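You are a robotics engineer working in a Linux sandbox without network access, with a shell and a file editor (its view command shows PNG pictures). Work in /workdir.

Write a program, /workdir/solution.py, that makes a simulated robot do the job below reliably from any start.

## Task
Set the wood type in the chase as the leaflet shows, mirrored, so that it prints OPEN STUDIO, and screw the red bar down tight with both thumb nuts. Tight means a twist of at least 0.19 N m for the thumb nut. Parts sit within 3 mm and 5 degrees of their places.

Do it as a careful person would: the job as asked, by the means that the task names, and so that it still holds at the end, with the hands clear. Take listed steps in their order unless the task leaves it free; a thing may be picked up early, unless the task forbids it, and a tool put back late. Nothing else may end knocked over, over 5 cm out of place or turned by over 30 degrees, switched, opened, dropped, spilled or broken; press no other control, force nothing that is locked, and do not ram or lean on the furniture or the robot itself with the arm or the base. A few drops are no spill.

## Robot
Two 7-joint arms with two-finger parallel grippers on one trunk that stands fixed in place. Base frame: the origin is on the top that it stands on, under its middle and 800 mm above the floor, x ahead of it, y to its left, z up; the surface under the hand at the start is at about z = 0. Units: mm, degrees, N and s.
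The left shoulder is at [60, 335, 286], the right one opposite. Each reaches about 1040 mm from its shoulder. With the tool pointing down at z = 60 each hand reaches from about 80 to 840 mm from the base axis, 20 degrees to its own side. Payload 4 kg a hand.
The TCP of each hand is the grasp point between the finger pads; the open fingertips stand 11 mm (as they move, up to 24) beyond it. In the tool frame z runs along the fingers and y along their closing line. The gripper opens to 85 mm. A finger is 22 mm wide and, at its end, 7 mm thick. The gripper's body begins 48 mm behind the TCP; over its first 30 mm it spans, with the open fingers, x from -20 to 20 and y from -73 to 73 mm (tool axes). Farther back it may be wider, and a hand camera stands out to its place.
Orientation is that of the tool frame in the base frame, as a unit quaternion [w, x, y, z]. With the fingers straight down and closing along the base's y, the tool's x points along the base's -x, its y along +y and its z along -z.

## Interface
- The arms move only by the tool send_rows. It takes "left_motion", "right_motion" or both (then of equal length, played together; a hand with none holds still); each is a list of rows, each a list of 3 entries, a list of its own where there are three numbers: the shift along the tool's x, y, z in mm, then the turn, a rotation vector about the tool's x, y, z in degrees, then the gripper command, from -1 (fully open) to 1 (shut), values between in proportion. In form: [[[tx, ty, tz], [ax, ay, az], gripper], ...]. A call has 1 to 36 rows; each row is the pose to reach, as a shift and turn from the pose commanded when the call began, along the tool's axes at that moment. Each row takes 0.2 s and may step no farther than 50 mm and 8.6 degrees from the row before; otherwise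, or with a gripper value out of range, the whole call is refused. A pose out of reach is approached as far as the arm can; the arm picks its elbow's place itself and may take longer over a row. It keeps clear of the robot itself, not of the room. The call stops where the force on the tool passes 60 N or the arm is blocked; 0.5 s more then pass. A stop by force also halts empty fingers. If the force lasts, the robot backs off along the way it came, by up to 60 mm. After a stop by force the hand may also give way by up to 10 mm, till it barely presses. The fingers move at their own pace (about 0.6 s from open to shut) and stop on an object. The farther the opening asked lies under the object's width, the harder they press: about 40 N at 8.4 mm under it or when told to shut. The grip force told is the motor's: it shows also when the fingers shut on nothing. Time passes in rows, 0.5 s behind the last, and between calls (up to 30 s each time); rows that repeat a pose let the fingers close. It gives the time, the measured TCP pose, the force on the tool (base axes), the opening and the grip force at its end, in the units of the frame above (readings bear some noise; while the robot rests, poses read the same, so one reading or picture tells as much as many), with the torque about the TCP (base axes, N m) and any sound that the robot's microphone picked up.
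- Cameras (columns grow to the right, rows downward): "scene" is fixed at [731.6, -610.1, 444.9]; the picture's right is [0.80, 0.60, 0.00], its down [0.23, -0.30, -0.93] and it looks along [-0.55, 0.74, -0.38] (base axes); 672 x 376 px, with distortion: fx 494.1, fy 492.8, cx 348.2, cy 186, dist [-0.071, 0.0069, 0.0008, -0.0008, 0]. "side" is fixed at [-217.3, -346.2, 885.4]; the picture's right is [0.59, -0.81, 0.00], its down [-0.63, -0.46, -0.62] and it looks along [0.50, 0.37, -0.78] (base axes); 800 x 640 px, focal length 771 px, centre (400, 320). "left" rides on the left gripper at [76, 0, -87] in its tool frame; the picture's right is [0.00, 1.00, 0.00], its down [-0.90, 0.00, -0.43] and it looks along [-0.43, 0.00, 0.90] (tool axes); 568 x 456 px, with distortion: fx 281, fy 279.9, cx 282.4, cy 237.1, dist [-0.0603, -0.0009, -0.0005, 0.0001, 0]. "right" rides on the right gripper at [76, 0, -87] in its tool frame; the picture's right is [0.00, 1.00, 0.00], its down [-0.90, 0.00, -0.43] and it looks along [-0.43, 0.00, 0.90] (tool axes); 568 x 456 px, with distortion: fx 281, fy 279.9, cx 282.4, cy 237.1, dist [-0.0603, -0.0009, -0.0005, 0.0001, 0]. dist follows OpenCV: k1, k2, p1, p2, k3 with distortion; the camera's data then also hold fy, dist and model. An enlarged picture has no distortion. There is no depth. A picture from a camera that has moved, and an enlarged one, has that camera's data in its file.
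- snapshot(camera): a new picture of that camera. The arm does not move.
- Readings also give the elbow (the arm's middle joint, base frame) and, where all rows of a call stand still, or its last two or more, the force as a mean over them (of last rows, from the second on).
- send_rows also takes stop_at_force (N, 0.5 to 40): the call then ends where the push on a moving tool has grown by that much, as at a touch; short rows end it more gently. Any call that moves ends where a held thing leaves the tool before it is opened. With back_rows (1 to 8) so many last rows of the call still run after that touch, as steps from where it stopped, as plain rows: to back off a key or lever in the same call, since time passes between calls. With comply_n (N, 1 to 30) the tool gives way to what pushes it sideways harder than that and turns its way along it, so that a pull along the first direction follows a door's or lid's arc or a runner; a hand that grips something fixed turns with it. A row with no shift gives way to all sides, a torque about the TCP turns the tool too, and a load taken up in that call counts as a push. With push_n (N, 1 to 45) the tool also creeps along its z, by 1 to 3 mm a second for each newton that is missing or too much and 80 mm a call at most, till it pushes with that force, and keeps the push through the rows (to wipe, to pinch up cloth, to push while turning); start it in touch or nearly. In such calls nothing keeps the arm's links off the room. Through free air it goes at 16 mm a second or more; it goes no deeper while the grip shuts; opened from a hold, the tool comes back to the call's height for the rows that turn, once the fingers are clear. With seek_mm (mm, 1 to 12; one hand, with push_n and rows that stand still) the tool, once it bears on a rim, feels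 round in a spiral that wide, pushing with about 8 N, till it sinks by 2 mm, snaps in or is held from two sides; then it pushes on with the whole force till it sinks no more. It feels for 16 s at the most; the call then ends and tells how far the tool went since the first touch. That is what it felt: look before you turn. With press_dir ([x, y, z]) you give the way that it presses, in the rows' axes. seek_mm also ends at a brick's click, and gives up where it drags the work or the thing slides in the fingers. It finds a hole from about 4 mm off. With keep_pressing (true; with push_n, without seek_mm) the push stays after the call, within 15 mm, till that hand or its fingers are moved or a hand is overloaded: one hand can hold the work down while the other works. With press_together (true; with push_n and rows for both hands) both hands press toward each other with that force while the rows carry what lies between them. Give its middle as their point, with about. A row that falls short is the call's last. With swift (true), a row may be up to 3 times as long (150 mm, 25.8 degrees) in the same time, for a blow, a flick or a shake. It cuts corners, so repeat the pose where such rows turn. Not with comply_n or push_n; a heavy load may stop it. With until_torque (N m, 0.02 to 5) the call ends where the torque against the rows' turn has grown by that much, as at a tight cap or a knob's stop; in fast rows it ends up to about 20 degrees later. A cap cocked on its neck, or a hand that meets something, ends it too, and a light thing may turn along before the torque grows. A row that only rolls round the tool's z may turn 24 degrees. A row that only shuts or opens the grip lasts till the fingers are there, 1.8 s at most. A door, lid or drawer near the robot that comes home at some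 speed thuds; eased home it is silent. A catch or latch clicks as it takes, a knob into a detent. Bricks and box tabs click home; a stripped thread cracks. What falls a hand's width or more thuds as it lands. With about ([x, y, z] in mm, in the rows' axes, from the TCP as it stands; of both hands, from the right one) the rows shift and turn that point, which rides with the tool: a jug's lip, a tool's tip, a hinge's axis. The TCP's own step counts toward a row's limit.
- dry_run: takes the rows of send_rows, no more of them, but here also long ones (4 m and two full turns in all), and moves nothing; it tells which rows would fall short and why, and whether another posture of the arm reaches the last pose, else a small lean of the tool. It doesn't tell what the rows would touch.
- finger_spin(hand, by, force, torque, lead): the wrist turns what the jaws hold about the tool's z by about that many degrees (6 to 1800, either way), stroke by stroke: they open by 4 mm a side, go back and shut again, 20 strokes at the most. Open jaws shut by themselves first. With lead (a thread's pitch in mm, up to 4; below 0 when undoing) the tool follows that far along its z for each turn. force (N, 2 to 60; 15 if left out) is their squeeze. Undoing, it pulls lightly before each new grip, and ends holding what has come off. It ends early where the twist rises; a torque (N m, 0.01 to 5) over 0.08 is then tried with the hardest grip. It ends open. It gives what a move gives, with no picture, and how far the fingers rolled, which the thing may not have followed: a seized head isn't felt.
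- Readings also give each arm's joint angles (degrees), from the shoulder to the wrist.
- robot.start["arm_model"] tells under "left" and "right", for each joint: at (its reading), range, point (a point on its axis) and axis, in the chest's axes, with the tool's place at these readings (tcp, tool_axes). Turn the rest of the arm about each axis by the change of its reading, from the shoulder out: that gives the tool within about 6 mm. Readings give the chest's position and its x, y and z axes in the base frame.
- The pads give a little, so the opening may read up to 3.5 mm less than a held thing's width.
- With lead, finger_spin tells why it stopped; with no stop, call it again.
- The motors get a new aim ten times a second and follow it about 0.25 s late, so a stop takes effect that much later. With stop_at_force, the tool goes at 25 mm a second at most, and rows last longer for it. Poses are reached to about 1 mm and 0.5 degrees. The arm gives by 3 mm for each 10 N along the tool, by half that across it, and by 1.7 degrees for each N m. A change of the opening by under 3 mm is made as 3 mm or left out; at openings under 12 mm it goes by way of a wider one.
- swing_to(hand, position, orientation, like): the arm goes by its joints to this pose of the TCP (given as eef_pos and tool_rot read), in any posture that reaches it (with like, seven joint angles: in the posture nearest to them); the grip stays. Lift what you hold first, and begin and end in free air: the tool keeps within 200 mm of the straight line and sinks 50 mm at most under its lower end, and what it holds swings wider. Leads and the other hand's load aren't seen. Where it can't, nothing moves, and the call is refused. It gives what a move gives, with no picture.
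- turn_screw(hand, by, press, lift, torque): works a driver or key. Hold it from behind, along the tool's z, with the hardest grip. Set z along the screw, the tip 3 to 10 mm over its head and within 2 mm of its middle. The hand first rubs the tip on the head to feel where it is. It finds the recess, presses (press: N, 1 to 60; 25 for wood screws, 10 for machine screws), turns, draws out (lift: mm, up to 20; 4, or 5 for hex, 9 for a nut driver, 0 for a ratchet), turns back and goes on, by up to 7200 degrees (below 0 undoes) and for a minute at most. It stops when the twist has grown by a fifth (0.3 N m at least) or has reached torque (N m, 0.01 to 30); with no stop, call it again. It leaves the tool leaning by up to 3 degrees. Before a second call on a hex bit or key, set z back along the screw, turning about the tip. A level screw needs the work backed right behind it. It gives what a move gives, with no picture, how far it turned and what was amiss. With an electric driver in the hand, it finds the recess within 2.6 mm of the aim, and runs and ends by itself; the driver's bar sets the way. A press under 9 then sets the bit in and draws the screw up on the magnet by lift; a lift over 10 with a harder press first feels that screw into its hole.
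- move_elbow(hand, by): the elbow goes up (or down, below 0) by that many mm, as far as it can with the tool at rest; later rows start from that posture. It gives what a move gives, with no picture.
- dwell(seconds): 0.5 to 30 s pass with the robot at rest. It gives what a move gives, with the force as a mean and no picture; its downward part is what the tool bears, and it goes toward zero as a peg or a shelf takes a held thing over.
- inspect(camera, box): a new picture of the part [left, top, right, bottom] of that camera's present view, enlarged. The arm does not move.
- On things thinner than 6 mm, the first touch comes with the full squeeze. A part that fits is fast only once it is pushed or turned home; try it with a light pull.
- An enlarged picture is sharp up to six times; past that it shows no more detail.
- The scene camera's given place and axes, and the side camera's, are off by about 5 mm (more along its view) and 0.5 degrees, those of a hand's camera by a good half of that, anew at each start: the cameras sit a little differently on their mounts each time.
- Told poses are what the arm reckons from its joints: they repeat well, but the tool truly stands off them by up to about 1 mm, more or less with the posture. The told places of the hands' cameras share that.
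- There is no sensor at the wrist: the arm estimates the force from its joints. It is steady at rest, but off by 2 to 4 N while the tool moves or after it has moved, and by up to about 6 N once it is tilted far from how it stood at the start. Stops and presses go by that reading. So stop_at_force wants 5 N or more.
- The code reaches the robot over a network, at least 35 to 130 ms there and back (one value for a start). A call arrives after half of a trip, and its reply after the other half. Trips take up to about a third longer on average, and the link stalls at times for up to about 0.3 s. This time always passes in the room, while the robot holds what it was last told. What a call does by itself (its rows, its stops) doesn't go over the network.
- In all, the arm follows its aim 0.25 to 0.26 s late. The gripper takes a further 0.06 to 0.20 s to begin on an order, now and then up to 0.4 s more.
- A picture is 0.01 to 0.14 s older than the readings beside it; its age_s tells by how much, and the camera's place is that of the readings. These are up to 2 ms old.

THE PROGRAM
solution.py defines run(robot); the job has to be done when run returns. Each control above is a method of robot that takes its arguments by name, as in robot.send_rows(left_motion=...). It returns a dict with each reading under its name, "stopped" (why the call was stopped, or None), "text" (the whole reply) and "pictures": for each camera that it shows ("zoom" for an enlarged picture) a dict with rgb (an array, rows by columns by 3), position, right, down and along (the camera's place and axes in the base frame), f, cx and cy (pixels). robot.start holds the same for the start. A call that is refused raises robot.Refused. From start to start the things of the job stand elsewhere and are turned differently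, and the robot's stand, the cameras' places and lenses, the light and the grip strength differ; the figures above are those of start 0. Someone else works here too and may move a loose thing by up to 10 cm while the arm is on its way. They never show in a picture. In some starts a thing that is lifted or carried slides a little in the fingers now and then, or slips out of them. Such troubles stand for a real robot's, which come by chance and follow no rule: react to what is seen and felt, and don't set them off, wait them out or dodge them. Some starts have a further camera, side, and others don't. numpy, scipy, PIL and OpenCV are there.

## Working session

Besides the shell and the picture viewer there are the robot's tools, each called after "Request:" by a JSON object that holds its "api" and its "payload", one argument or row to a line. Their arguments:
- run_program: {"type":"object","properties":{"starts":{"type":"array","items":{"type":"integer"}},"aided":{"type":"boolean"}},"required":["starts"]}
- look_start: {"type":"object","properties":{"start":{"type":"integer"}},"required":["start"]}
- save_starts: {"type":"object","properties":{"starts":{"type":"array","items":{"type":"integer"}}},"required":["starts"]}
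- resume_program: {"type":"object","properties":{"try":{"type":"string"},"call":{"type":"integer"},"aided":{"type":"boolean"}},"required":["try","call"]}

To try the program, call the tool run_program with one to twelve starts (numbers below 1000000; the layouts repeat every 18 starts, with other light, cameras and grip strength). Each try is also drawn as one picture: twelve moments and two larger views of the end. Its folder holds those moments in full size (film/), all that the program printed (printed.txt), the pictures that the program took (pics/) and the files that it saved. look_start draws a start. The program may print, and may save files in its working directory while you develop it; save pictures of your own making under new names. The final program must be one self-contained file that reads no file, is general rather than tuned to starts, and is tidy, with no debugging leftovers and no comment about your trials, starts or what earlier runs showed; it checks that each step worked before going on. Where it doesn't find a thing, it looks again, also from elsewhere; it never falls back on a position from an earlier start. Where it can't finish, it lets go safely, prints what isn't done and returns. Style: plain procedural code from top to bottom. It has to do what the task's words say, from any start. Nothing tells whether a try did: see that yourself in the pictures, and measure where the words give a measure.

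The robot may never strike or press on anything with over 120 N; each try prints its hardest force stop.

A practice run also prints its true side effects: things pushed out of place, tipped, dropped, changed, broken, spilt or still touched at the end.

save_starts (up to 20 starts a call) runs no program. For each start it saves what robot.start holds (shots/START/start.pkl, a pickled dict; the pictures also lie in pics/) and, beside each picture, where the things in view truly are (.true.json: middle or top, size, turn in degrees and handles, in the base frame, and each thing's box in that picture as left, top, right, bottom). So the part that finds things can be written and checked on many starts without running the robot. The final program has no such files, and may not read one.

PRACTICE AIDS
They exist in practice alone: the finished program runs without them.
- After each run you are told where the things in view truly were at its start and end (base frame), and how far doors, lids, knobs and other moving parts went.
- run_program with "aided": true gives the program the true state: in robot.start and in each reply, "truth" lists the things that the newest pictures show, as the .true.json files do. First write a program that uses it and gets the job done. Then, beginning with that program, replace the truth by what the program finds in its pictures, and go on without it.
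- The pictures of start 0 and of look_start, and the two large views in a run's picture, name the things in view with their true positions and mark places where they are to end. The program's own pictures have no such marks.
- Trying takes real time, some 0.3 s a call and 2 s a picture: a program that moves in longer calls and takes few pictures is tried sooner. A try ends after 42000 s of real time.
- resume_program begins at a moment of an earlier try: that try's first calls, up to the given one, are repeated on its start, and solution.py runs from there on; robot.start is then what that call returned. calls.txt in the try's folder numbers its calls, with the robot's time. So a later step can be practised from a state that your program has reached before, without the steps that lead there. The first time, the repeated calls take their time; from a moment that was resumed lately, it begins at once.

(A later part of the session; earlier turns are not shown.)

```bash
cd /workdir && cat src/30_models.py src/40_vision.py src/45_search.py src/48_find.py
```

```text
# ---------------------------------------------------------------- models of the things

def rectangle(x, y, width, height):
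    return [(x + i * width / 2, y + j * height / 2) for i, j in ((1, 1), (-1, 1), (-1, -1), (1, -1))]


def circle(x, y, radius):
    return [(x + radius * np.cos(a), y + radius * np.sin(a)) for a in np.radians(np.arange(0, 360, 22.5))]


def glyph(letter):
    """The outlines of a mirrored letter: counter-clockwise round the ink, clockwise round a counter."""
    a, b, s, c = WIDTHS[letter] / 2 - 2.35, 18.8, 6.3, 5.6
    counter = rectangle(0, 0, 2 * (a - s), 2 * (b - s))[::-1]
    half = {"O": [(a, c - b), (a, b - c), (a - c, b), (c - a, b)],
            "I": [(a, -b), (a, b)],
            "N": [(a, -b), (a, b), (a - s, b), (s - a, -4.8), (s - a, b)],
            "S": [(a, c - b), (a, s - b), (s - a, s - b), (s - a, -s / 2), (a - c, -s / 2), (a, c - s / 2),
                  (a, b - c), (a - c, b), (c - a, b)]}
    if letter in half:
        return [half[letter] + [(-x, -y) for x, y in half[letter]]] + [counter] * (letter == "O")
    return {"D": [[(a, b), (c - a, b), (-a, b - c), (-a, c - b), (c - a, -b), (a, -b)], counter],
            "U": [[(-a, b), (-a, c - b), (c - a, -b), (a - c, -b), (a, c - b), (a, b), (a - s, b), (a - s, s - b),
                   (s - a, s - b), (s - a, b)]],
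            "P": [[(a, b), (c - a, b), (-a, b - c), (-a, 1.1), (c - a, -4.6), (a - s, -4.6), (a - s, -b), (a, -b)],
                  rectangle(0, 7.1, 2 * (a - s), 10.8)[::-1]],
            "E": [[(a, b), (-a, b), (-a, b - s), (a - s, b - s), (a - s, s / 2), (3.2 - a, s / 2), (3.2 - a, -s / 2),
                   (a - s, -s / 2), (a - s, s - b), (-a, s - b), (-a, -b), (a, -b)]],
            "T": [[(a, b), (-a, b), (-a, b - s), (-s / 2, b - s), (-s / 2, -b), (s / 2, -b), (s / 2, b - s),
                   (a, b - s)]]}[letter]


def prism(outline, bottom, top, step, colour, style="free", radius=0.0):
    """The marks on an upright prism's edges and sides.

    A mark is a row: its place, the edge's direction, the normals of the two faces that meet there, the edge's radius,
    the fewest and the most of these faces that face the camera when the mark shows, and its colour (0 on an edge).
    A dark "relief" shows only its far top edge and its near foot, a "hole" its rims and a "collar" its near top edge.
    """
    ring = np.c_[outline, np.zeros(len(outline))]
    sides = np.roll(ring, -1, 0) - ring
    normals = np.cross(sides, Z) / norm(sides, axis=1)[:, None]
    marks = []
    for corner, side, out, before in zip(ring, sides, normals, np.roll(normals, 1, 0)):
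        count = max(round(norm(side) / step), 1)
        for p in corner + np.outer((np.arange(count) + 0.5) / count, side):
            rims = {"free": [(top, out, Z, 1, 2, 0), (bottom, out, -Z, 1, 2, 0), ((top + bottom) / 2, out, out, 2, 2, colour)],
                    "relief": [(top, out, Z, 1, 1, 0), (bottom, out, Z, 2, 2, 0)],
                    "hole": [(top, Z, Z, 2, 2, 0), (bottom, -Z, -Z, 2, 2, 0)],
                    "collar": [(z, out, 0.6 * out + 0.8 * Z, 2, 2, c) for z, c in ((top, 0), ((top + bottom) / 2, colour))]}[style]
            marks += [np.r_[p + z * Z, side / norm(side), a, b, radius * (not rest[2]), rest] for z, a, b, *rest in rims]
        if style == "free":
            sharp = out @ before < 0.5
            for z in np.arange(bottom + step / 2, top, step):
                marks.append(np.r_[corner + z * Z, Z, out, before, radius * sharp, 1, 1 + sharp, 0])
    return marks


def patch(outlines, z, normal, step, colour):
    """The colour marks on the level face within these outlines."""
    shapes = [np.float32(outline) for outline in outlines]
    low, high = np.vstack(shapes).min(0), np.vstack(shapes).max(0)
    marks = []
    for x, y in product(*(np.arange(a + 1.3, b, step) for a, b in zip(low, high))):
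        depths = np.array([cv2.pointPolygonTest(shape, (float(x), float(y)), True) for shape in shapes])
        if (depths > 0).sum() % 2 and np.abs(depths).min() > 1:
            marks.append(np.r_[x, y, z, X, normal, normal, 0, 2, 2, colour])
    return marks


def moved_marks(marks, T):
    return np.c_[apply(T, marks[:, :3]), (marks[:, 3:12].reshape(-1, 3, 3) @ T[:3, :3].T).reshape(-1, 9), marks[:, 12:]]


def make_marks(kind):
    """All marks of a thing in its own frame, shuffled."""
    width, length, height = SIZES[kind]
    body, top = rectangle(0, 0, width, length), height / 2
    if kind == "chase":
        foot = -width / 2
        walls = [*body[2:], *body[:2], (foot, INNER), (HEAD, INNER), (HEAD, -INNER), (foot, -INNER)]
        marks = prism(walls, -3, WALL, 7, INK, radius=1) + patch([walls], WALL, Z, 8, INK)
        marks = [mark for mark in marks if mark[2] == WALL or abs(mark[1]) > INNER + 5 or mark[0] > HEAD + 5]
        for x, y, z in STUDS:
            marks += prism(circle(x, y, 3), z, z, 5, INK, "hole")
    elif kind in WIDTHS:
        ink = glyph(kind)
        marks = prism(body, -top, top - RELIEF, 4, WOOD, radius=0.5) + patch([body], -top, -Z, 6, WOOD)
        marks += patch(ink, top, Z, 3.5, INK) + patch([body] + ink, top - RELIEF, Z, 3.5, SHOULDER)
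        for outline in ink:
            marks += prism(outline, top - RELIEF, top, 3.5, WOOD, "relief")
    elif kind == "nut":
        wheel, collar, hole = (circle(0, 0, radius) for radius in (width / 2, 9, 4.1))
        marks = prism(wheel, COLLAR - top, top, 3, BRASS) + patch([wheel, hole], top, Z, 3.5, BRASS)
        marks += prism(hole[::-1], -top, top, 3, BRASS, "hole")
        under = prism(collar, top - COLLAR, top, 2, BRASS, "collar") + patch([collar, hole], top, Z, 3.5, BRASS)
        marks += list(moved_marks(np.array(under + patch([wheel, collar], top - COLLAR, Z, 3.5, BRASS)), frame(FACES[5])))
    else:
        colour, holes = (RED, [circle(x, -11, 4.5) for x in (-44, 44)]) if kind == "bar" else (PALE, [])
        step = 6 if width > 100 else 3
        marks = prism(body, -top, top, step, colour, radius=0.5)
        marks += patch([body] + holes, top, Z, 1.5 * step, colour) + patch([body] + holes, -top, -Z, 1.5 * step, colour)
        for hole in holes:
            marks += prism(hole[::-1], -top, top, step, colour, "hole")
    return np.random.default_rng(0).permutation(np.array(marks))


MARKS = {kind: make_marks(kind) for kind in SIZES}


# ---------------------------------------------------------------- matching models to pictures

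def camera(job, view):
    """The pose of a view's camera, with its mount's error taken out."""
    return view["told"] @ job["mounts"][view["hand"]]


def pixels(view, points):
    """Where points, given in the camera's frame, lie in a picture."""
    return points[..., :2] / np.maximum(points[..., 2:], 1) * view["f"] + view["middle"]


def inside(view, places, border):
    return ((places > border) & (places < np.array(view["tone"].shape[1::-1]) - 1 - border)).all(-1)


def hidden(points, eye, solids):
    """Which points lie behind or in one of the solids (a pose and a box's corners), seen from the eye."""
    behind = np.zeros(len(points), bool)
    for T, low, high in solids:
        start = apply(inverse(T), eye)
        ray = apply(inverse(T), points) - start + 1e-9
        a, b = (low - start) / ray, (high - start) / ray
        enter, leave = np.minimum(a, b).max(1), np.maximum(a, b).min(1)
        behind |= (enter < leave) & (enter < 1) & (leave > 0)
    return behind


def facing(marks, eyes):
    """For eyes given in the model's frame: which marks show, and whether both of their faces do."""
    count = sum(eyes @ marks[:, k:k + 3].T > (marks[:, :3] * marks[:, k:k + 3]).sum(1) for k in (6, 9))
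    return (count >= marks[:, 13]) & (count <= marks[:, 14]), count == 2


def shown_marks(job, view, marks, pose, solids):
    """The marks of a thing that a view shows. A mark on a rounded edge moves to where that edge is seen."""
    seen_from = camera(job, view)
    eye = apply(inverse(pose), seen_from[:3, 3])
    shows, both = facing(marks, eye)
    marks, both = marks[shows], both[shows]
    out = marks[:, 6:9] + marks[:, 9:12]
    grazing = np.cross(eye - marks[:, :3], marks[:, 3:6])
    grazing *= (np.sign((grazing * out).sum(1)) / norm(grazing, axis=1))[:, None]
    marks[:, :3] += marks[:, 12:13] * (np.where(both[:, None], out * 0.707, grazing) - out)
    points = apply(pose, marks[:, :3])
    keep = inside(view, pixels(view, apply(inverse(seen_from), points)), 4)
    return marks[keep & ~hidden(points, seen_from[:3, 3], [*view["solids"], *solids])]


def edge_planes(view, marks, M, reach):
    """Finds the picture's edge near each edge mark; M takes the marks into the camera's frame.

    Gives the marks' places and the normals of the planes through the camera and those edges.
    """
    marks = marks[marks[:, 15] == 0]
    if not len(marks):
        return np.zeros((2, 0, 3))
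    points = apply(M, marks[:, :3])
    places = pixels(view, points)
    along = pixels(view, apply(M, marks[:, :3] + marks[:, 3:6])) - places
    along /= norm(along, axis=1)[:, None]
    across = along[:, ::-1] * (1, -1)
    span = np.maximum(reach * view["f"] / points[:, 2:], 1.5)
    steps = np.arange(-int(span.max()) - 3, int(span.max()) + 4)
    grid = places[:, None] + steps[:, None] * across[:, None]
    profile = sum(cv2.remap(view["tone"], np.float32(grid + k * along[:, None]), None, cv2.INTER_LINEAR,
                            borderMode=cv2.BORDER_REPLICATE) for k in (-2, 0, 2)) / 3
    rise, steps = norm(profile[:, 2:] - profile[:, :-2], axis=2), steps[2:-2]
    before, here, after = rise[:, :-2], rise[:, 1:-1], rise[:, 2:]
    merit = (here > np.maximum(before, 0.04)) & (here >= after) & (np.abs(steps) <= span + 0.5)
    merit = merit * np.sqrt(here) * np.exp(-(steps / span) ** 2)
    best = np.arange(len(marks)), merit.argmax(1)
    offset = steps[best[1]] + (before - after)[best] / np.minimum(2 * (before - 2 * here + after)[best], -1e-6)
    rays = np.c_[places + offset[:, None] * across - view["middle"], np.full(len(marks), view["f"])]
    normals = np.cross(rays, np.c_[along, np.zeros(len(marks))])
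    return np.array([marks[:, :3], normals / norm(normals, axis=1)[:, None]])[:, merit[best] > 0]


def refine(job, views, marks, pose, solids=(), stiffness=FREE, reaches=(3, 2, 1.2, 0.8), axes=np.eye(3)):
    """A model's pose, fitted to the edges in the views. The stiffness holds its shifts and turns along the axes."""
    shown = [shown_marks(job, view, marks, pose, solids) for view in views]
    pivot = frame(axes, apply(pose, marks[:, :3].mean(0)))
    cameras = [inverse(pivot) @ camera(job, view) for view in views]
    placed, moved, stiffness = inverse(pivot) @ pose, np.zeros(6), np.square(stiffness)
    for reach in reaches:
        J, misses = [], []
        for view, seen, C in zip(views, shown, cameras):
            points, normals = edge_planes(view, seen, inverse(C) @ placed, reach)
            points, normals = apply(placed, points), normals @ C[:3, :3].T
            J.append(np.c_[normals, np.radians(np.cross(points, normals))])
            misses.append(((points - C[:3, 3]) * normals).sum(1))
        J, misses, step = np.vstack(J), np.concatenate(misses), np.zeros(6)
        for width in reach / np.array([2, 3, 4, 4, 4, 4]):
            weighted = J.T / (1 + ((misses + J @ step) / width) ** 2) ** 2
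            step = -np.linalg.solve(weighted @ J + np.diag(stiffness), weighted @ misses + stiffness * moved)
        placed, moved = twist(step) @ placed, moved + step
    return pivot @ placed


def camera_pose(picture):
    axes = np.array([picture["right"], picture["down"], picture["along"]]).T
    return frame(Rotation.from_matrix(axes).as_matrix(), picture["position"])


def make_view(picture, hand, tool, opening):
    return {"tone": np.log(cv2.GaussianBlur(np.float32(picture["rgb"]), (0, 0), 0.7) + 40), "hand": hand,
            "told": camera_pose(picture), "f": picture["f"], "middle": np.array([picture["cx"], picture["cy"]]) - 0.5,
            "solids": [(tool, low - 1, high + 1) for low, high in hand_boxes(opening)[:7]]}


def read_maps(tone):
    """How much each pixel looks like an edge in each of eight directions, and like each colour."""
    dx, dy = (cv2.Sobel(tone, -1, *order, scale=1 / 4) for order in ((1, 0), (0, 1)))
    xx, xy, yy = (np.einsum("ijk,ijk->ij", a, b) for a, b in ((dx, dx), (dx, dy), (dy, dy)))
    near = np.ones((3, 3), np.uint8)
    strongest = cv2.dilate(xx + yy, near) + 0.06 ** 2
    maps = [cv2.dilate(np.square((xx * s * s - 2 * xy * s * c + yy * c * c) / strongest), near)
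            for c, s in np.float32([(np.cos(a), np.sin(a)) for a in np.arange(8) * np.pi / 8])]
    return np.array(maps + colour_maps(tone))


def ramp(value, zero, one):
    return np.clip((value - zero) / (one - zero), 0, 1)


def colour_maps(tone):
    """How much each pixel looks like ink, type wood, pale wood, brass, red paint and a letter's lit shoulder."""
    red, green, blue = cv2.split(tone)
    u, v = red - green, green - blue
    brass, paint = ramp(v - u, 0.22, 0.33), ramp(u - v, 0.12, 0.25)
    wood = ramp(u + v, 0.08, 0.2) * ramp(u - 0.62 * v, -0.01, 0.035) * (1 - paint)
    pale = ramp(u + v, 0.02, 0.12) * ramp(u - 0.62 * v, 0.06, 0.02) * (1 - brass)
    return [ramp(red, 5, 4.75) * ramp(u + v, 0.32, 0.18), wood, pale, brass, paint, np.maximum(wood, 0.7 * pale)]


def foreshortening(marks, eyes):
    """How large (0 to 1) each mark looks from each eye: the piece of a face that it lies on, or else its edge."""
    rays = eyes[:, None] - marks[:, :3]
    along, square = (np.abs(np.einsum("nki,ki->nk", rays, marks[:, k:k + 3])) / norm(rays, axis=2) for k in (3, 6))
    return np.where((marks[:, 6:9] == marks[:, 9:12]).all(1), square, np.sqrt(1.0001 - along ** 2))


def sweep(job, view, marks, poses, shifts, grain):
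    """How well (0 to 1) a view's edges and its colours agree with a model at each pose moved by each shift.

    The picture is read at grain mm a pixel; the marks may miss by about as much.
    """
    to_camera = inverse(camera(job, view))
    M = to_camera @ poses
    centre = M[:, :3, 3].mean(0)
    scale = min(centre[2] / view["f"] / grain, 1.5)
    places = pixels(view, marks[:, :3] @ M[:, :3, :3].swapaxes(1, 2) + M[:, None, :3, 3])
    moves = pixels(view, centre + shifts @ to_camera[:3, :3].T) - pixels(view, centre)
    corner = np.floor(places.min((0, 1)) + moves.min(0) - 3 / scale)
    size = np.ceil(places.max((0, 1)) + moves.max(0) + 3 / scale - corner).astype(int)
    window = cv2.getRectSubPix(view["tone"], size, corner + (size - 1) / 2)
    maps = read_maps(cv2.resize(window, None, fx=scale, fy=scale, interpolation=cv2.INTER_AREA if scale < 1 else cv2.INTER_CUBIC))
    along = pixels(view, (marks[:, :3] + marks[:, 3:6]) @ M[:, :3, :3].swapaxes(1, 2) + M[:, None, :3, 3]) - places
    edge = marks[:, 15] == 0
    layer = np.where(edge, np.round(np.arctan2(along[..., 1], along[..., 0]) * 8 / np.pi) % 8, marks[:, 15])
    first = (np.floor((places - corner + 0.5) * scale) @ (1, maps.shape[2]) + layer * maps[0].size).astype(np.int32)
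    steps = (np.round(moves * scale) @ (1, maps.shape[2])).astype(np.int32)
    eyes = -np.einsum("nji,nj->ni", M[:, :3, :3], M[:, :3, 3])
    shows = facing(marks, eyes)[0]
    sorts = (shows * foreshortening(marks, eyes))[:, None] * np.array([edge, ~edge])
    weights = np.float32(sorts / np.maximum(sorts.sum(2, keepdims=True), 1))
    scores = [weight[:, seen] @ maps.take(start[seen, None] + steps) for weight, seen, start in zip(weights, shows, first)]
    return np.stack(scores, 1)


def pooled(sweeps):
    """One score from the sweeps of several views. The worst are left out, for glare and for what stands in the way."""
    edges, colours = np.sort(sweeps, axis=0).swapaxes(0, 1)
    return 0.6 * edges[len(edges) // 3:].mean(0) + 0.4 * colours[(len(edges) * 2) // 3:].mean(0)


def grid(reach, step, axes=(X, Y)):
    """Shifts along the axes, a step apart and up to the reach."""
    count = round(reach / step)
    return np.array(list(product(range(-count, count + 1), repeat=len(axes)))) * step @ np.array(axes)


# ---------------------------------------------------------------- finding things

def views_of(job, views, point, radius, count):
    """The sharpest views, each from another place, that show a ball round the point."""
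    ranked = []
    for view in views:
        seen_from = camera(job, view)
        local = apply(inverse(seen_from), point)
        if local[2] > 30 and inside(view, pixels(view, local), radius * view["f"] / local[2]):
            ranked.append((norm(local) * local[2] / view["f"] / max(seen_from[2, 3] - point[2], 1), seen_from[:3, 3], view))
    chosen = []
    for _, eye, view in sorted(ranked, key=lambda entry: entry[0]):
        if (len(chosen) < count and all(norm(eye - other) > 10 for other, _ in chosen)
                and not hidden(point[None], eye, view["solids"])[0]):
            chosen.append((eye, view))
    return [view for _, view in chosen]


def agreement(job, views, marks, poses, shifts, grain):
    return pooled([sweep(job, view, marks, np.array(poses), shifts, grain) for view in views])


def best_of(job, views, marks, poses, shifts, grain):
    """The best score of a sweep, and its pose."""
    scores = agreement(job, views, marks, poses, shifts, grain)
    i, k = np.unravel_index(scores.argmax(), scores.shape)
    return scores[i, k], frame(p=shifts[k]) @ poses[i]


def closeness(job, views, marks, poses, solids, grain):
    """How closely (0 to 1) the views agree with what they show of a model, at each of some poses near the first."""
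    shown = [shown_marks(job, view, marks, poses[0], solids) for view in views]
    return pooled([sweep(job, view, seen, np.array(poses), np.zeros((1, 3)), grain)[..., 0] if len(seen) > 20
                   else np.zeros((2, len(poses))) for view, seen in zip(views, shown)])


def match(job, views, marks, pose, solids=()):
    return closeness(job, views, marks, [pose], solids, 0.45)[0]


def collar_shows(job, view, pose):
    """Whether the upper end of a nut has the ring-shaped edge of its collar."""
    radii = np.arange(6, 11.1, 0.5) if pose[2, 2] > 0 else np.arange(7.5, 10.6, 0.5)
    rings = np.array([np.c_[circle(0, 0, radius), np.full(16, np.copysign(6.3, pose[2, 2]))] for radius in radii])
    places = pixels(view, apply(inverse(camera(job, view)) @ pose, rings))
    tone = cv2.remap(view["tone"], np.float32(places), None, cv2.INTER_LINEAR, borderMode=cv2.BORDER_REPLICATE).mean(2)
    return np.percentile(np.abs(tone[4:] + tone[:-4] - 2 * tone[2:-2]).max(0), 75) > 0.12


def likeness(job, views, kind, pose, solids):
    """How closely the views agree with a thing at a pose. A nut's two ends differ so little that they get a test."""
    score = match(job, views, MARKS[kind], pose, solids)
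    if kind == "nut" and abs(pose[2, 2]) > 0.6:
        return score - 0.2 * ((np.mean([collar_shows(job, view, pose) for view in views]) >= 0.5) == (pose[2, 2] > 0))
    return score


def refit(job, views, marks, pose, solids, stiffness):
    """A model's pose fitted anew, where it and the solids round it may seem to have shifted by a few millimetres."""
    moves = [frame(p=offset) for offset in sorted(grid(5, 1), key=norm)]
    move = moves[closeness(job, views, marks, np.array(moves) @ pose, solids, 0.7).argmax()]
    return refine(job, views, marks, move @ pose, [(move @ T, *box) for T, *box in solids], stiffness, (1.5, 1.2, 0.8, 0.6))


def lying(kind, face, place, yaws, supports):
    """The poses of a thing that lies level at a place with a given side up."""
    lowest = (MARKS[kind][:, :3] @ face[2]).min()
    return [frame(turn(Z, yaw) @ face, (*place[:2], support - lowest)) for yaw in yaws for support in supports]


def spots(job, views, kind, face, cells):
    """The poses in the cells (64 mm squares) where something like this thing may lie, the likeliest first.

    A long thing is swept for in coarse steps, so its spots are ranked again in finer ones.
    """
    radius, marks, found = norm(SIZES[kind][:2]) / 2, MARKS[kind][:110], []
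    step = 4 if radius < 50 else 8
    yaws = np.arange(0, 360 if kind == "chase" else 180, 60 * step / radius)
    shifts = grid(32 + step, step)
    for cell in cells:
        seeing = views_of(job, views, cell + 15 * Z, 40 + 0.3 * radius, 4)
        if not seeing:
            continue
        poses = lying(kind, face, cell, yaws, cell[2:])
        scores = agreement(job, seeing, marks, poses, shifts, step / 2)
        square = scores.max(0).reshape(int(len(shifts) ** 0.5), -1)
        peaks = np.pad((square == cv2.dilate(square, np.ones((5, 5))))[1:-1, 1:-1], 1)
        found += [(scores[:, k].max(), frame(p=shifts[k]) @ poses[scores[:, k].argmax()], seeing) for k in np.flatnonzero(peaks)]
    found.sort(key=lambda entry: -entry[0])
    if radius > 50:
        finer = [(turn(Z, yaw), z * Z) for yaw in np.arange(-4, 5, 2) for z in (-4.5, 4.5)]
        found = [best_of(job, seeing, MARKS[kind][:250], [frame(R @ pose[:3, :3], pose[:3, 3] + up) for R, up in finer], grid(8, 2), 1.2)
                 for _, pose, seeing in found[:100]]
    return [entry[1] for entry in sorted(found, key=lambda entry: -entry[0])]


def roughly(job, views, options, guess):
    """The level poses about the guess that suit the options (a kind and the side that is up), the best first."""
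    sectors, shifts = [np.arange(a, a + 90, 10) for a in range(0, 360, 90)], grid(12, 3)
    if SIZES[options[0][0]][0] > 100:
        yaw = np.degrees(np.arctan2(guess[1, 0], guess[0, 0]))
        sectors, shifts = [yaw + a + np.arange(-8, 9, 2) for a in (0, 180)], grid(18, 3)
    found = []
    for kind, face in options:
        support = guess[2, 3] + (MARKS[kind][:, :3] @ face[2]).min()
        for yaws in [[0]] if kind == "nut" and abs(face[2, 2]) > 0.5 else sectors:
            poses = lying(kind, face, guess[:2, 3], yaws, np.maximum(support + np.array([-4.5, 4.5]), 0))
            found.append((*best_of(job, views[:3], MARKS[kind][:200], poses, shifts, 1.5), kind))
    return [(kind, pose) for _, pose, kind in sorted(found, key=lambda entry: -entry[0])]


def identify(job, views, options, guess, solids=(), leaning=False):
    """Fits of the options to what lies about at the guess, each as a score, a kind and a pose, the best first."""
    radius = norm(SIZES[options[0][0]][:2]) / 2
    views = views_of(job, views, guess[:3, 3], min(radius, 40), 5)
    found = []
    for kind, rough in roughly(job, views, options, guess)[:6] if views else []:
        marks = MARKS[kind]
        for tilts in [grid(0, 1)] + leaning * [grid(52, 13) if kind == "nut" else grid(30, 15)]:
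            pose, free = rough, len(tilts) > 1
            for leans, yaw, grain in ((tilts, 10, 1.5), (grid(5 * free, 5), 4, 0.9)):
                poses = [frame(turn(lean + k * yaw * Z, min(25 / radius, 1)) @ pose[:3, :3], pose[:3, 3])
                         for lean in leans for k in (-1, 0, 1)]
                pose = best_of(job, views[:4], marks[:200], poses, grid(4 * grain, 2 * grain, np.eye(3)), grain)[1]
            pose = refine(job, views, marks, pose, solids, FREE if free else FLAT, (2, 1.5, 1, 0.8))
            found.append((likeness(job, views, kind, pose, solids) - 0.01 * free, kind, pose))
    return sorted(found, key=lambda entry: -entry[0])
```

```bash
cd /workdir && cat src/50_survey.py src/55_room.py src/60_parts.py
```

```text
# ---------------------------------------------------------------- looking

def photograph(job, hand, box):
    """A view of a part of the hand camera's picture."""
    picture = job["robot"].inspect(camera=hand, box=[int(side) for side in box])["pictures"]["zoom"]
    view = make_view(picture, hand, tool_pose(job, hand), finger_gap(job, hand))
    for arm in HANDS:
        shoulder = chain(job, arm, joint_angles(job, arm))[1][1]
        view["solids"].append((frame(p=shoulder), -np.r_[42, 42, shoulder[2]], np.full(3, 42)))
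    return view


def close_up(job, hand, point, radius):
    """A view of a ball round a point."""
    lens = job["robot"].start["pictures"][hand]
    local = apply(inverse(tool_pose(job, hand) @ job["lenses"][hand] @ job["mounts"][hand]), point)
    slant = local[:2] / local[2]
    middle = lens["f"] * slant * (1 - 0.06 * min(slant @ slant, 1.5)) + (lens["cx"], lens["cy"])
    half = np.clip(radius * lens["f"] * norm(local) / local[2] ** 2, 45, 228) * np.array([284 / 228, 1])
    middle = np.clip(middle, half, np.array([568, 456]) - half)
    return photograph(job, hand, [*middle - half, *middle + half])


def station_views(job, hand):
    """The whole picture and three sharper parts of it."""
    return [photograph(job, hand, (0, 0, 568, 456))] + [photograph(job, hand, (u, 45, u + 258, 252)) for u in (20, 155, 290)]


def survey(job, offset=(0, 0), place=(0, 0), reach=np.inf):
    """Views of the work place, from a zigzag of stations for each hand: those abreast of a place, within a reach."""
    views = []
    for hand in HANDS[::-1]:
        for x, y in np.array([(380, 476), (450, 356), (330, 236), (400, 116), (250, -4), (380, -124)]) + offset:
            if abs(y * SIDE[hand] - place[1]) < reach:
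                use(job, hand)
                views += station_views(job, hand) if go(job, hand, side_pose(hand, x, y), OPEN) else []
    return views


def by_hand(views):
    return [[view for view in views if view["hand"] == hand] for hand in HANDS]


def work_cells():
    return np.array(list(product(range(24, 540, 64), range(-560, 600, 64), [BOARD / 2])))


def find_chase(job, groups, guesses=(), least=0.65):
    """The chase's pose, from the group of views that shows it best, about the guesses or else anywhere; or None."""
    found = [fit for views in groups for guess in guesses or spots(job, views, "chase", FACES[0], work_cells() * (1, 1, 2))[:4]
             for fit in identify(job, views, [("chase", FACES[0])], guess)]
    score, _, pose = max(found, key=lambda entry: entry[0], default=(0, None, None))
    return frame(turn(Z, heading(pose)), (*pose[:2, 3], FLOOR)) if score > least else None


def find_landmarks(job, groups, guesses=()):
    """Some letters that stand level and are well seen in a group of views, about the guesses or else anywhere."""
    landmarks = []
    for views in groups:
        for guess in guesses or spots(job, views, "U", FACES[0], work_cells())[:8]:
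            seeing = views_of(job, views, guess[:3, 3], 25, 2)
            for score, kind, pose in identify(job, seeing, list(product(WIDTHS, FACES[:1])), guess)[:1]:
                under = ground(job, pose[:3, 3] + grid(25, 25))
                new = all(apart(pose, other)[0] > 25 for _, other in landmarks)
                if score > 0.68 and kind != "I" and np.ptp(under) == 0 and new:
                    landmarks.append((kind, lying(kind, FACES[0], pose[:2, 3], [heading(pose)], under[:1])[0]))
    return landmarks


def circle_round(job, hand, landmarks):
    """Close views of a landmark, with the tool turned and leaning in different ways."""
    use(job, hand)
    balls, views = obstacles(job, hand), []
    for _, pose in sorted(landmarks, key=lambda entry: norm(entry[1][:2, 3] - (340, 80 * SIDE[hand]))):
        stands = [frame(turn(Z, yaw * SIDE[hand]) @ turn(X, lean) @ DOWN, pose[:3, 3]) @ shift(z=-110)
                  for yaw, lean in ((0, 0), (90, 20), (90, -20), (180, 0), (270, 0))]
        for T in stands:
            if posture(job, hand, T) is not None and clearance(job, balls, T, hand_boxes(OPEN)) > 20 and go(job, hand, T):
                views.append(close_up(job, hand, pose[:3, 3], 70))
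        if len(views) >= 4:
            break
    return views


def sights_of(job, views, landmarks):
    """Where the views show the landmarks: a landmark's number, the view, and the landmark's top in the camera's frame."""
    sights = []
    for number, (kind, pose) in enumerate(landmarks):
        marks = MARKS[kind]
        for view in views_of(job, views, pose[:3, 3], 28, 30):
            poses = [frame(p=depth * view["told"][:3, 2]) @ pose @ frame(turn(Z, yaw)) for depth in (-7, 0, 7) for yaw in (-2, 0, 2)]
            seen = best_of(job, [view], marks[:300], poses, grid(14, 1), 0.8)[1]
            seen = refine(job, [view], marks, seen, stiffness=(0.05, 0.05, 0.2, 100, 100, 0.05), reaches=(1.2, 1, 0.8))
            if match(job, [view], marks, seen) > 0.7:
                sights.append((number, view, apply(inverse(camera(job, view)) @ seen, 10 * Z)))
    return sights


def calibrate(job, hand, views, landmarks):
    """Fits the error of a camera's mount to where its views show the landmarks. Tells whether they agree."""
    sights = sights_of(job, [view for view in views if view["hand"] == hand], landmarks)
    places = np.array([apply(pose, 10 * Z) for _, pose in landmarks]).reshape(-1, 3)
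    doubt = np.r_[4, 4, 8, 0.4, 0.4, 0.4, (20, 20, 1) * len(places)]

    def misses(x):
        points = places + x[6:].reshape(-1, 3)
        rays = [np.cross(apply(inverse(view["told"] @ twist(x)), points[number]), seen / norm(seen))
                / (0.3 + 0.2 * seen[2] / view["f"]) for number, view, seen in sights]
        return np.r_[np.ravel(rays), x / doubt]

    fit = least_squares(misses, np.zeros(len(doubt)), loss="soft_l1", x_scale=doubt)
    job["mounts"][hand] = twist(fit.x)
    note("calibrate", hand, len(sights), fit.x[:6], np.median(np.abs(fit.fun)))
    return len(sights) >= 8 and sum(seen[2] < 300 for *_, seen in sights) >= 3 and np.median(np.abs(fit.fun)) < 1


def find_leaflet(job):
    """Takes the points on the leaflet, which leans back behind the board, out of the room's.

    They are set into its plane and continued down to the table, as parts may lie at its very foot.
    """
    points = apply(inverse(job["board"]), job["room"])
    feet = points[:, 0] - LEAFLET_LEAN * points[:, 2]
    behind = (feet > BOARD_BOX[1, 0]) & (points[:, 2] > 25)
    if behind.sum() < 300:
        return
    usual = np.bincount((feet[behind] / 4).astype(int)).argmax() * 4 + 2
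    foot = least_squares(lambda line: (np.polyval(line, points[:, 1]) - feet)[behind], (0, usual), loss="arctan", f_scale=5).x
    off = feet - np.polyval(foot, points[:, 1])
    flat = [len(near) > 50 and np.median(np.abs(off[near])) < 6 for near in KDTree(points).query_ball_point(points, 40)]
    on = flat & (np.abs(off) < 20)
    on &= np.abs(points[:, 1] - np.median(points[np.abs(off) < 6, 1])) < 250
    plane = np.vstack([points[on] - np.outer(off[on], X) - down * np.array([LEAFLET_LEAN, 0, 1]) for down in range(0, 65, 5)])
    plane = plane[np.unique(np.round(plane[:, 1:] / 5), axis=0, return_index=True)[1]]
    job["room"], job["leaflet"] = job["room"][~on], apply(job["board"], plane[plane[:, 2] > -FLOOR])



def standing_points(job, views):
    """Points on whatever stands up from the table, by stereo between the views."""
    heights = 430 - 1 / np.linspace(1 / 430, 1 / 130, 110)
    greys, lenses, votes = [], [], []
    for view in views:
        grey = view["tone"][:380, :, 1]
        grey = grey - cv2.blur(grey, (7, 7))
        greys.append(grey / np.sqrt(cv2.blur(grey * grey, (7, 7)) + 0.03 ** 2))
        K = np.array([[view["f"], 0, view["middle"][0]], [0, view["f"], view["middle"][1]], Z])
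        lenses.append(K @ inverse(camera(job, view))[:3])
    for i, view in enumerate(views):
        others = np.argsort([norm(other["told"][:3, 3] - view["told"][:3, 3]) for other in views])[1:5]
        best, flat, height = np.zeros((3, *greys[i].shape), np.float32)
        for z in heights:
            planes = [P @ np.array([X, Y, z * Z, Z]) for P in lenses]
            first, second = np.zeros((2, *greys[i].shape), np.float32)
            for k in others:
                seen = cv2.warpPerspective(greys[k], planes[i] @ np.linalg.inv(planes[k]), greys[i].shape[::-1])
                score = cv2.blur(seen * greys[i], (7, 7))
                first, second = np.maximum(first, score), np.maximum(second, np.minimum(first, score))
            score = (first + second) / 2
            height[score > best] = z
            best = np.maximum(best, score)
            flat = best if z < FLOOR else flat
        rows, columns = np.nonzero((best > 0.6) & (best > flat + 0.15))
        rays = np.c_[np.c_[columns, rows] - view["middle"], np.full(len(rows), view["f"])] @ camera(job, view)[:3, :3].T
        eye = camera(job, view)[:3, 3]
        points = eye + rays * ((height[rows, columns] - eye[2]) / rays[:, 2])[:, None]
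        votes.append(np.unique(np.round(points / 5), axis=0) * 5)
    points = np.vstack(votes)
    support = sum(KDTree(vote).query(points)[0] < 7.5 for vote in votes if len(vote))
    points = np.unique(points[support >= 2], axis=0)
    off_board = box_distance(apply(inverse(job["board"]), points)[:, :2], *BOARD_BOX[:, :2]) > np.where(points[:, 2] > 45, 25, 5)
    crowd = KDTree(points).query_ball_point(points, 20, return_length=True)
    return points[off_board & (crowd >= np.where(points[:, 2] > 100, 30, 15))]


# ---------------------------------------------------------------- keeping track of the parts

def sides(kind):
    """The ways in which a kind of part can lie, as options for identify."""
    return [(kind, FACES[k]) for k in {"spacer": (0, 1, 3), "strip": (0, 3), "bar": (0,), "nut": (0, 3, 5)}.get(kind, range(6))]


def outline(kind, pose):
    return apply(pose, MARKS[kind][:, :3])


def screens(job, but):
    """The solids that may hide a part, shrunk so that they don't hide what touches them."""
    return [(T, low + 0.6, high - 0.6) for T, low, high in solids(job, but)]


def taken(job, points, margin, but=None):
    """Whether any of the points lies within a margin of the chase or a known part."""
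    return any(box_distance(apply(inverse(T), points), low, high).min() < margin for T, low, high in solids(job, but))


def over_chase(job, pose, margin=0):
    return (np.abs(apply(inverse(job["chase"]), pose[:3, 3])[:2]) < np.array(SIZES["chase"][:2]) / 2 + margin).all()


def stud_under(job, kind, pose):
    """The top of the stud that goes through this part, if it is a nut that sits on one; or None."""
    local = apply(inverse(job["chase"]), pose[:3, 3])
    stud = STUDS[norm(STUDS[:, :2] - local[:2], axis=1).argmin()]
    if kind == "nut" and norm(stud[:2] - local[:2]) < 4 and local[2] < stud[2] + 8 and abs(pose[2, 2]) > 0.87:
        return apply(job["chase"], stud)
    return None


def on_stud(job, kind, pose):
    """Whether this is a nut that sits on one of the studs, the right way up."""
    return stud_under(job, kind, pose) is not None and pose[2, 2] > 0


def plausible(job, kind, pose, but=None):
    """Whether a part can rest like this: on the ground or on another thing, and inside of nothing."""
    points = outline(kind, pose)
    height = (points[:, 2] - ground(job, points)).min()
    core = apply(pose, [10 * X * (kind == "nut")])
    return height > -4 and (height < 4 or taken(job, points, 2, but)) and not taken(job, core, 3, but)


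def flat_side(kind, R):
    """The nearest orientation in which a part lies flat on one of its sides."""
    side = R[2] * (np.abs(R[2]) == np.abs(R[2]).max())
    if kind == "nut":
        side = R[2] * (Z if abs(R[2, 2]) > 0.7 else X + Y)
    return Rotation.align_vectors([Z], [R @ side])[0].as_matrix() @ R


def levelled(job, views, part, pose):
    """The pose fitted again as lying flat, if it all but does, or if there is nothing that it could lean on."""
    kind, others = part["kind"], screens(job, part)
    if kind not in FACED and pose[2, 2] < 0:
        pose = pose @ frame(turn(Y, 180))
    flat, stud = flat_side(kind, pose[:3, :3]), stud_under(job, kind, pose)
    if stud is not None:
        return refine(job, views, MARKS[kind], frame(flat, (*stud[:2], pose[2, 3])), others, FLAT)
    level, points = lying(kind, flat, pose[:2, 3], [0], ground(job, pose[None, :3, 3]))[0], outline(kind, pose)
    slight = np.abs(outline(kind, level) - points).max() < 5 and apart(level, pose)[1] < (4 if kind in WIDTHS else 10)
    alone = np.ptp(ground(job, points + 0.15 * (points - pose[:3, 3]))) == 0 and not taken(job, points, 3, part)
    level = refine(job, views, MARKS[kind], level, others, LEVEL, (1.5, 1.2, 0.8, 0.6))
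    loss = likeness(job, views, kind, pose, others) - likeness(job, views, kind, level, others)
    return level if slight or alone and loss < 0.1 else pose


def lose(part):
    """Notes that a part's pose isn't known any more, and its last place if it was ever seen well."""
    part.update(place=part["pose"][:3, 3] if part["seen"] else None, pose=None, sure=False)


def refute(job, part):
    job["false"].append((part["kind"], part["pose"]))
    lose(part)


def refuted(job, kind, pose):
    return any(kind == name and apart(pose, other)[0] < max(SIZES[kind]) / 2 for name, other in job["false"])


def known_parts(job):
    return [part for part in job["parts"] if part["pose"] is not None]


def lost_kinds(job):
    return sorted({part["kind"] for part in job["parts"] if part["pose"] is None})


def find_parts(job, views, cells):
    """Looks in the cells for the parts whose places aren't known: first for those that lie face up, then for all.

    The next best fits are kept as clues, since other things may look more like a part than it does itself in glare.
    """
    job["clues"].update({kind: [] for kind in lost_kinds(job)})
    for least in (0.7, 0.6):
        letters = [(kind, FACES[0]) for kind in lost_kinds(job) if kind in WIDTHS and kind != "I"]
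        searches = [(option, [option], 7) for kind in lost_kinds(job) for option in sides(kind)]
        if least > 0.6:
            searches = [((kind, FACES[0]), [(kind, FACES[0])], 8 + 14 * (kind == "spacer"))
                        for kind in lost_kinds(job) if kind not in dict(letters)]
            searches += [(("U", FACES[0]), letters, len(letters) + 14)] * bool(letters)
        found = []
        for (kind, face), options, count in searches:
            tried = []
            for guess in spots(job, views, kind, face, cells):
                if len(tried) < count and not taken(job, guess[None, :3, 3], 2) and all(apart(guess, T)[0] > 14 for T in tried):
                    tried.append(guess)
                    found += identify(job, views, options, guess, screens(job, None), leaning=True)
        for score, kind, pose in sorted(found, key=lambda entry: -entry[0]):
            part = next((part for part in job["parts"] if part["kind"] == kind and part["pose"] is None), None)
            if part is not None and score > (0.8 if refuted(job, kind, pose) else least + DOUBT.get(kind, 0)):
                pose = levelled(job, views_of(job, views, pose[:3, 3], 25, 5), part, pose)
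                if plausible(job, kind, pose):
                    part.update(pose=pose, sure=False, seen=score > 0.8)
                    note("   found", kind, score, pose[:3, 3], round(slope(pose[:3, 2])))
            elif score > 0.58 + DOUBT.get(kind, 0):
                job["clues"][kind].append(pose)


def look_down(job, point, radius):
    """Two close views of a ball round a point, from stands 100 mm apart. There are none if neither hand gets there."""
    hands = sorted(HANDS, key=lambda hand: -SIDE[hand] * (point[1] - 0.15 * sum(tool_pose(job, arm)[1, 3] for arm in HANDS)))
    balls = {hand: obstacles(job, hand) for hand in hands}
    for lean, hand, yaw in product(sorted(grid(40, 20), key=norm), hands, (0, 45, -45, 90, -90, 135, -135, 180)):
        now = tool_pose(job, hand)
        over = frame(turn(lean, 1) @ turn(Z, heading(now @ frame(DOWN)) + yaw) @ DOWN, point)
        stands = sorted((over @ shift(-55, y, -95) for y in (-50, 50)), key=lambda T: apart(T, now)[0])
        if all(posture(job, hand, T) is not None and clearance(job, balls[hand], T, hand_boxes(OPEN)) > 20 for T in stands):
            use(job, hand)
            views = [close_up(job, hand, point, radius) for T in stands if go(job, hand, T, OPEN)]
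            if len(views) == 2:
                return views
    return []


def contents(job):
    return [part for part in known_parts(job) if over_chase(job, part["pose"])]


def move_chase(job, pose):
    """Notes a new pose for the chase, and takes what lies in it along."""
    for part in contents(job):
        part["pose"] = pose @ inverse(job["chase"]) @ part["pose"]
    job["chase"] = pose


def follow_chase(job, views):
    """Fits the chase and its contents anew, since the arms' readings stray a little with the posture.

    The error in height is taken out of the views instead.
    """
    to_chase = inverse(job["chase"])
    marks = np.vstack([MARKS["chase"]] + [moved_marks(MARKS[part["kind"]][:100], to_chase @ part["pose"])
                                          for part in contents(job) if part["sure"]])
    seen = refit(job, views, marks, job["chase"], screens(job, None), (0.3, 0.3, 0.5, 100, 100, 1))
    move_chase(job, frame(turn(Z, heading(seen)), (*seen[:2, 3], FLOOR)))
    for view in views:
        view["told"] = shift(z=FLOOR - seen[2, 3]) @ view["told"]
    note("   chase", show(to_chase @ seen)[[0, 1, 2, 5]])


def in_sight(job, views, part):
    """The views that show a good share of a part."""
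    marks = MARKS[part["kind"]]
    return [view for view in views_of(job, views, part["pose"][:3, 3], 22, 4)
            if len(shown_marks(job, view, marks, part["pose"], screens(job, part))) > 0.2 * len(marks)]


def fit_again(job, views, part, stiffness):
    """A known part's score and pose in new views. It counts as shifted only if that matches clearly better."""
    marks, others = MARKS[part["kind"]], screens(job, part)
    poses = [refine(job, views, marks, part["pose"], others, stiffness, (1.5, 1, 0.7, 0.5)),
             refit(job, views, marks, part["pose"], others, stiffness)]
    scores = [likeness(job, views, part["kind"], pose, others) - doubt for pose, doubt in zip(poses, (0, 0.04))]
    if max(scores) < 0.77 or max(apart(poses[np.argmax(scores)], part["pose"])) > 2: note("   recheck", part["kind"], len(views), np.array(scores), show(inverse(part["pose"]) @ poses[np.argmax(scores)]))
    return max(scores), poses[np.argmax(scores)]


def recheck(job, views, part):
    """Fits a part anew if two of the views show its place, and notes whether it is there. Tells if it is plainly gone."""
    seeing = in_sight(job, views, part)
    if len(seeing) < 2:
        return False
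    score, pose = fit_again(job, seeing, part, (0.3,) * 6)
    part["sure"] = score > 0.77 and plausible(job, part["kind"], pose, part)
    if part["sure"]:
        part.update(pose=levelled(job, seeing, part, pose), seen=True)
    return score < 0.4


def view_radius(kind):
    return 70 if SIZES[kind][0] < 100 else 110


def recognise(job, views, part):
    """Tells whether the views show this very part about where it is thought to be, and notes its pose.

    If they show another letter there, the two were mixed up, and change places in the list.
    """
    kind, others = part["kind"], screens(job, part)
    loose = [other for other in job["parts"] if other["pose"] is None or not over_chase(job, other["pose"])]
    rivals = {other["kind"]: other for other in loose if kind in WIDTHS and other["kind"] in WIDTHS and other["kind"] != kind}
    fits = identify(job, views, sides(kind) + list(product(rivals, FACES[:1])), part["pose"], others, leaning=True)
    if fits and fits[0][0] < 0.8:
        fits += identify(job, views, sides(kind), fits[0][2], others, leaning=True)
    fits.append((likeness(job, views, kind, part["pose"], others), kind, part["pose"]))
    score, name, pose = max(fits, key=lambda fit: fit[0] * plausible(job, *fit[1:], part))
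    note("   recognise", kind, "as", name, score, fits[-1][0], show(inverse(part["pose"]) @ pose), round(slope(pose[:3, 2])))
    if score < 0.68 + DOUBT.get(kind, 0) * (not over_chase(job, pose)) or not plausible(job, name, pose, part):
        refute(job, part)
    elif name != kind:
        part.update(pose=rivals[name]["pose"], sure=False, seen=False)
        rivals[name].update(pose=pose, sure=False, seen=True)
    else:
        part.update(pose=levelled(job, views, part, pose), sure=True, seen=True)
    return part["sure"]


def examine(job, part):
    """Goes and looks closely at a part. Tells whether it is there."""
    in_chase = over_chase(job, part["pose"])
    height = max(outline(part["kind"], part["pose"])[:, 2].max() - 25, part["pose"][2, 3])
    views = look_down(job, np.r_[part["pose"][:2, 3], height], view_radius(part["kind"]) + 20 * in_chase)
    part["sure"] = False
    if not views:
        if not part["seen"]:
            refute(job, part)
        return False
    if in_chase:
        follow_chase(job, views)
    for other in known_parts(job):
        if recheck(job, views, other) and other is not part and not over_chase(job, other["pose"]):
            lose(other)
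    return in_chase and part["sure"] or recognise(job, views, part)


def clear_room(job, views):
    """Takes out of the room's points those that belong to a part, or lie on two of the views' lines of sight to one."""
    points, blocks = job["room"], [(T, low - 8, high + 8) for T, low, high in solids(job)]
    eyes = [camera(job, view)[:3, 3] for view in views]
    ghosts = sum(hidden(eye + (points - eye) * eye[2] / (eye[2] - points[:, 2:]), eye, blocks) & ~hidden(points, eye, blocks)
                 for eye in eyes)
    gaps = np.min([box_distance(apply(inverse(T), points), low, high) for T, low, high in blocks], axis=0)
    job["room"] = points[(ghosts < 2) & (gaps > 6)]


def search(job, place, reach, offset):
    """Surveys the work place within a reach of a place again, for the lost parts and for whatever has moved."""
    views = survey(job, offset, place, reach + 110)
    chase = find_chase(job, [views], [job["chase"]])
    if chase is None and len(views_of(job, views, job["chase"][:3, 3], 40, 3)) == 3:
        chase = find_chase(job, [views], least=0.75)
    note("   refound", None if chase is None else show(inverse(job["chase"]) @ chase))
    if chase is not None and max(apart(chase, job["chase"])) > 4:
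        move_chase(job, chase)
    for part in known_parts(job):
        if not over_chase(job, part["pose"]) and recheck(job, views, part):
            lose(part)
    cells = np.array([cell for cell in work_cells() if norm(cell[:2] - place[:2]) < reach + 40])
    raised = [cell + (0, 0, z) for cell in cells if over_chase(job, frame(p=cell), 50) for z in (12, 27)]
    find_parts(job, views, [*cells, *raised])
    clear_room(job, views[::4])
```

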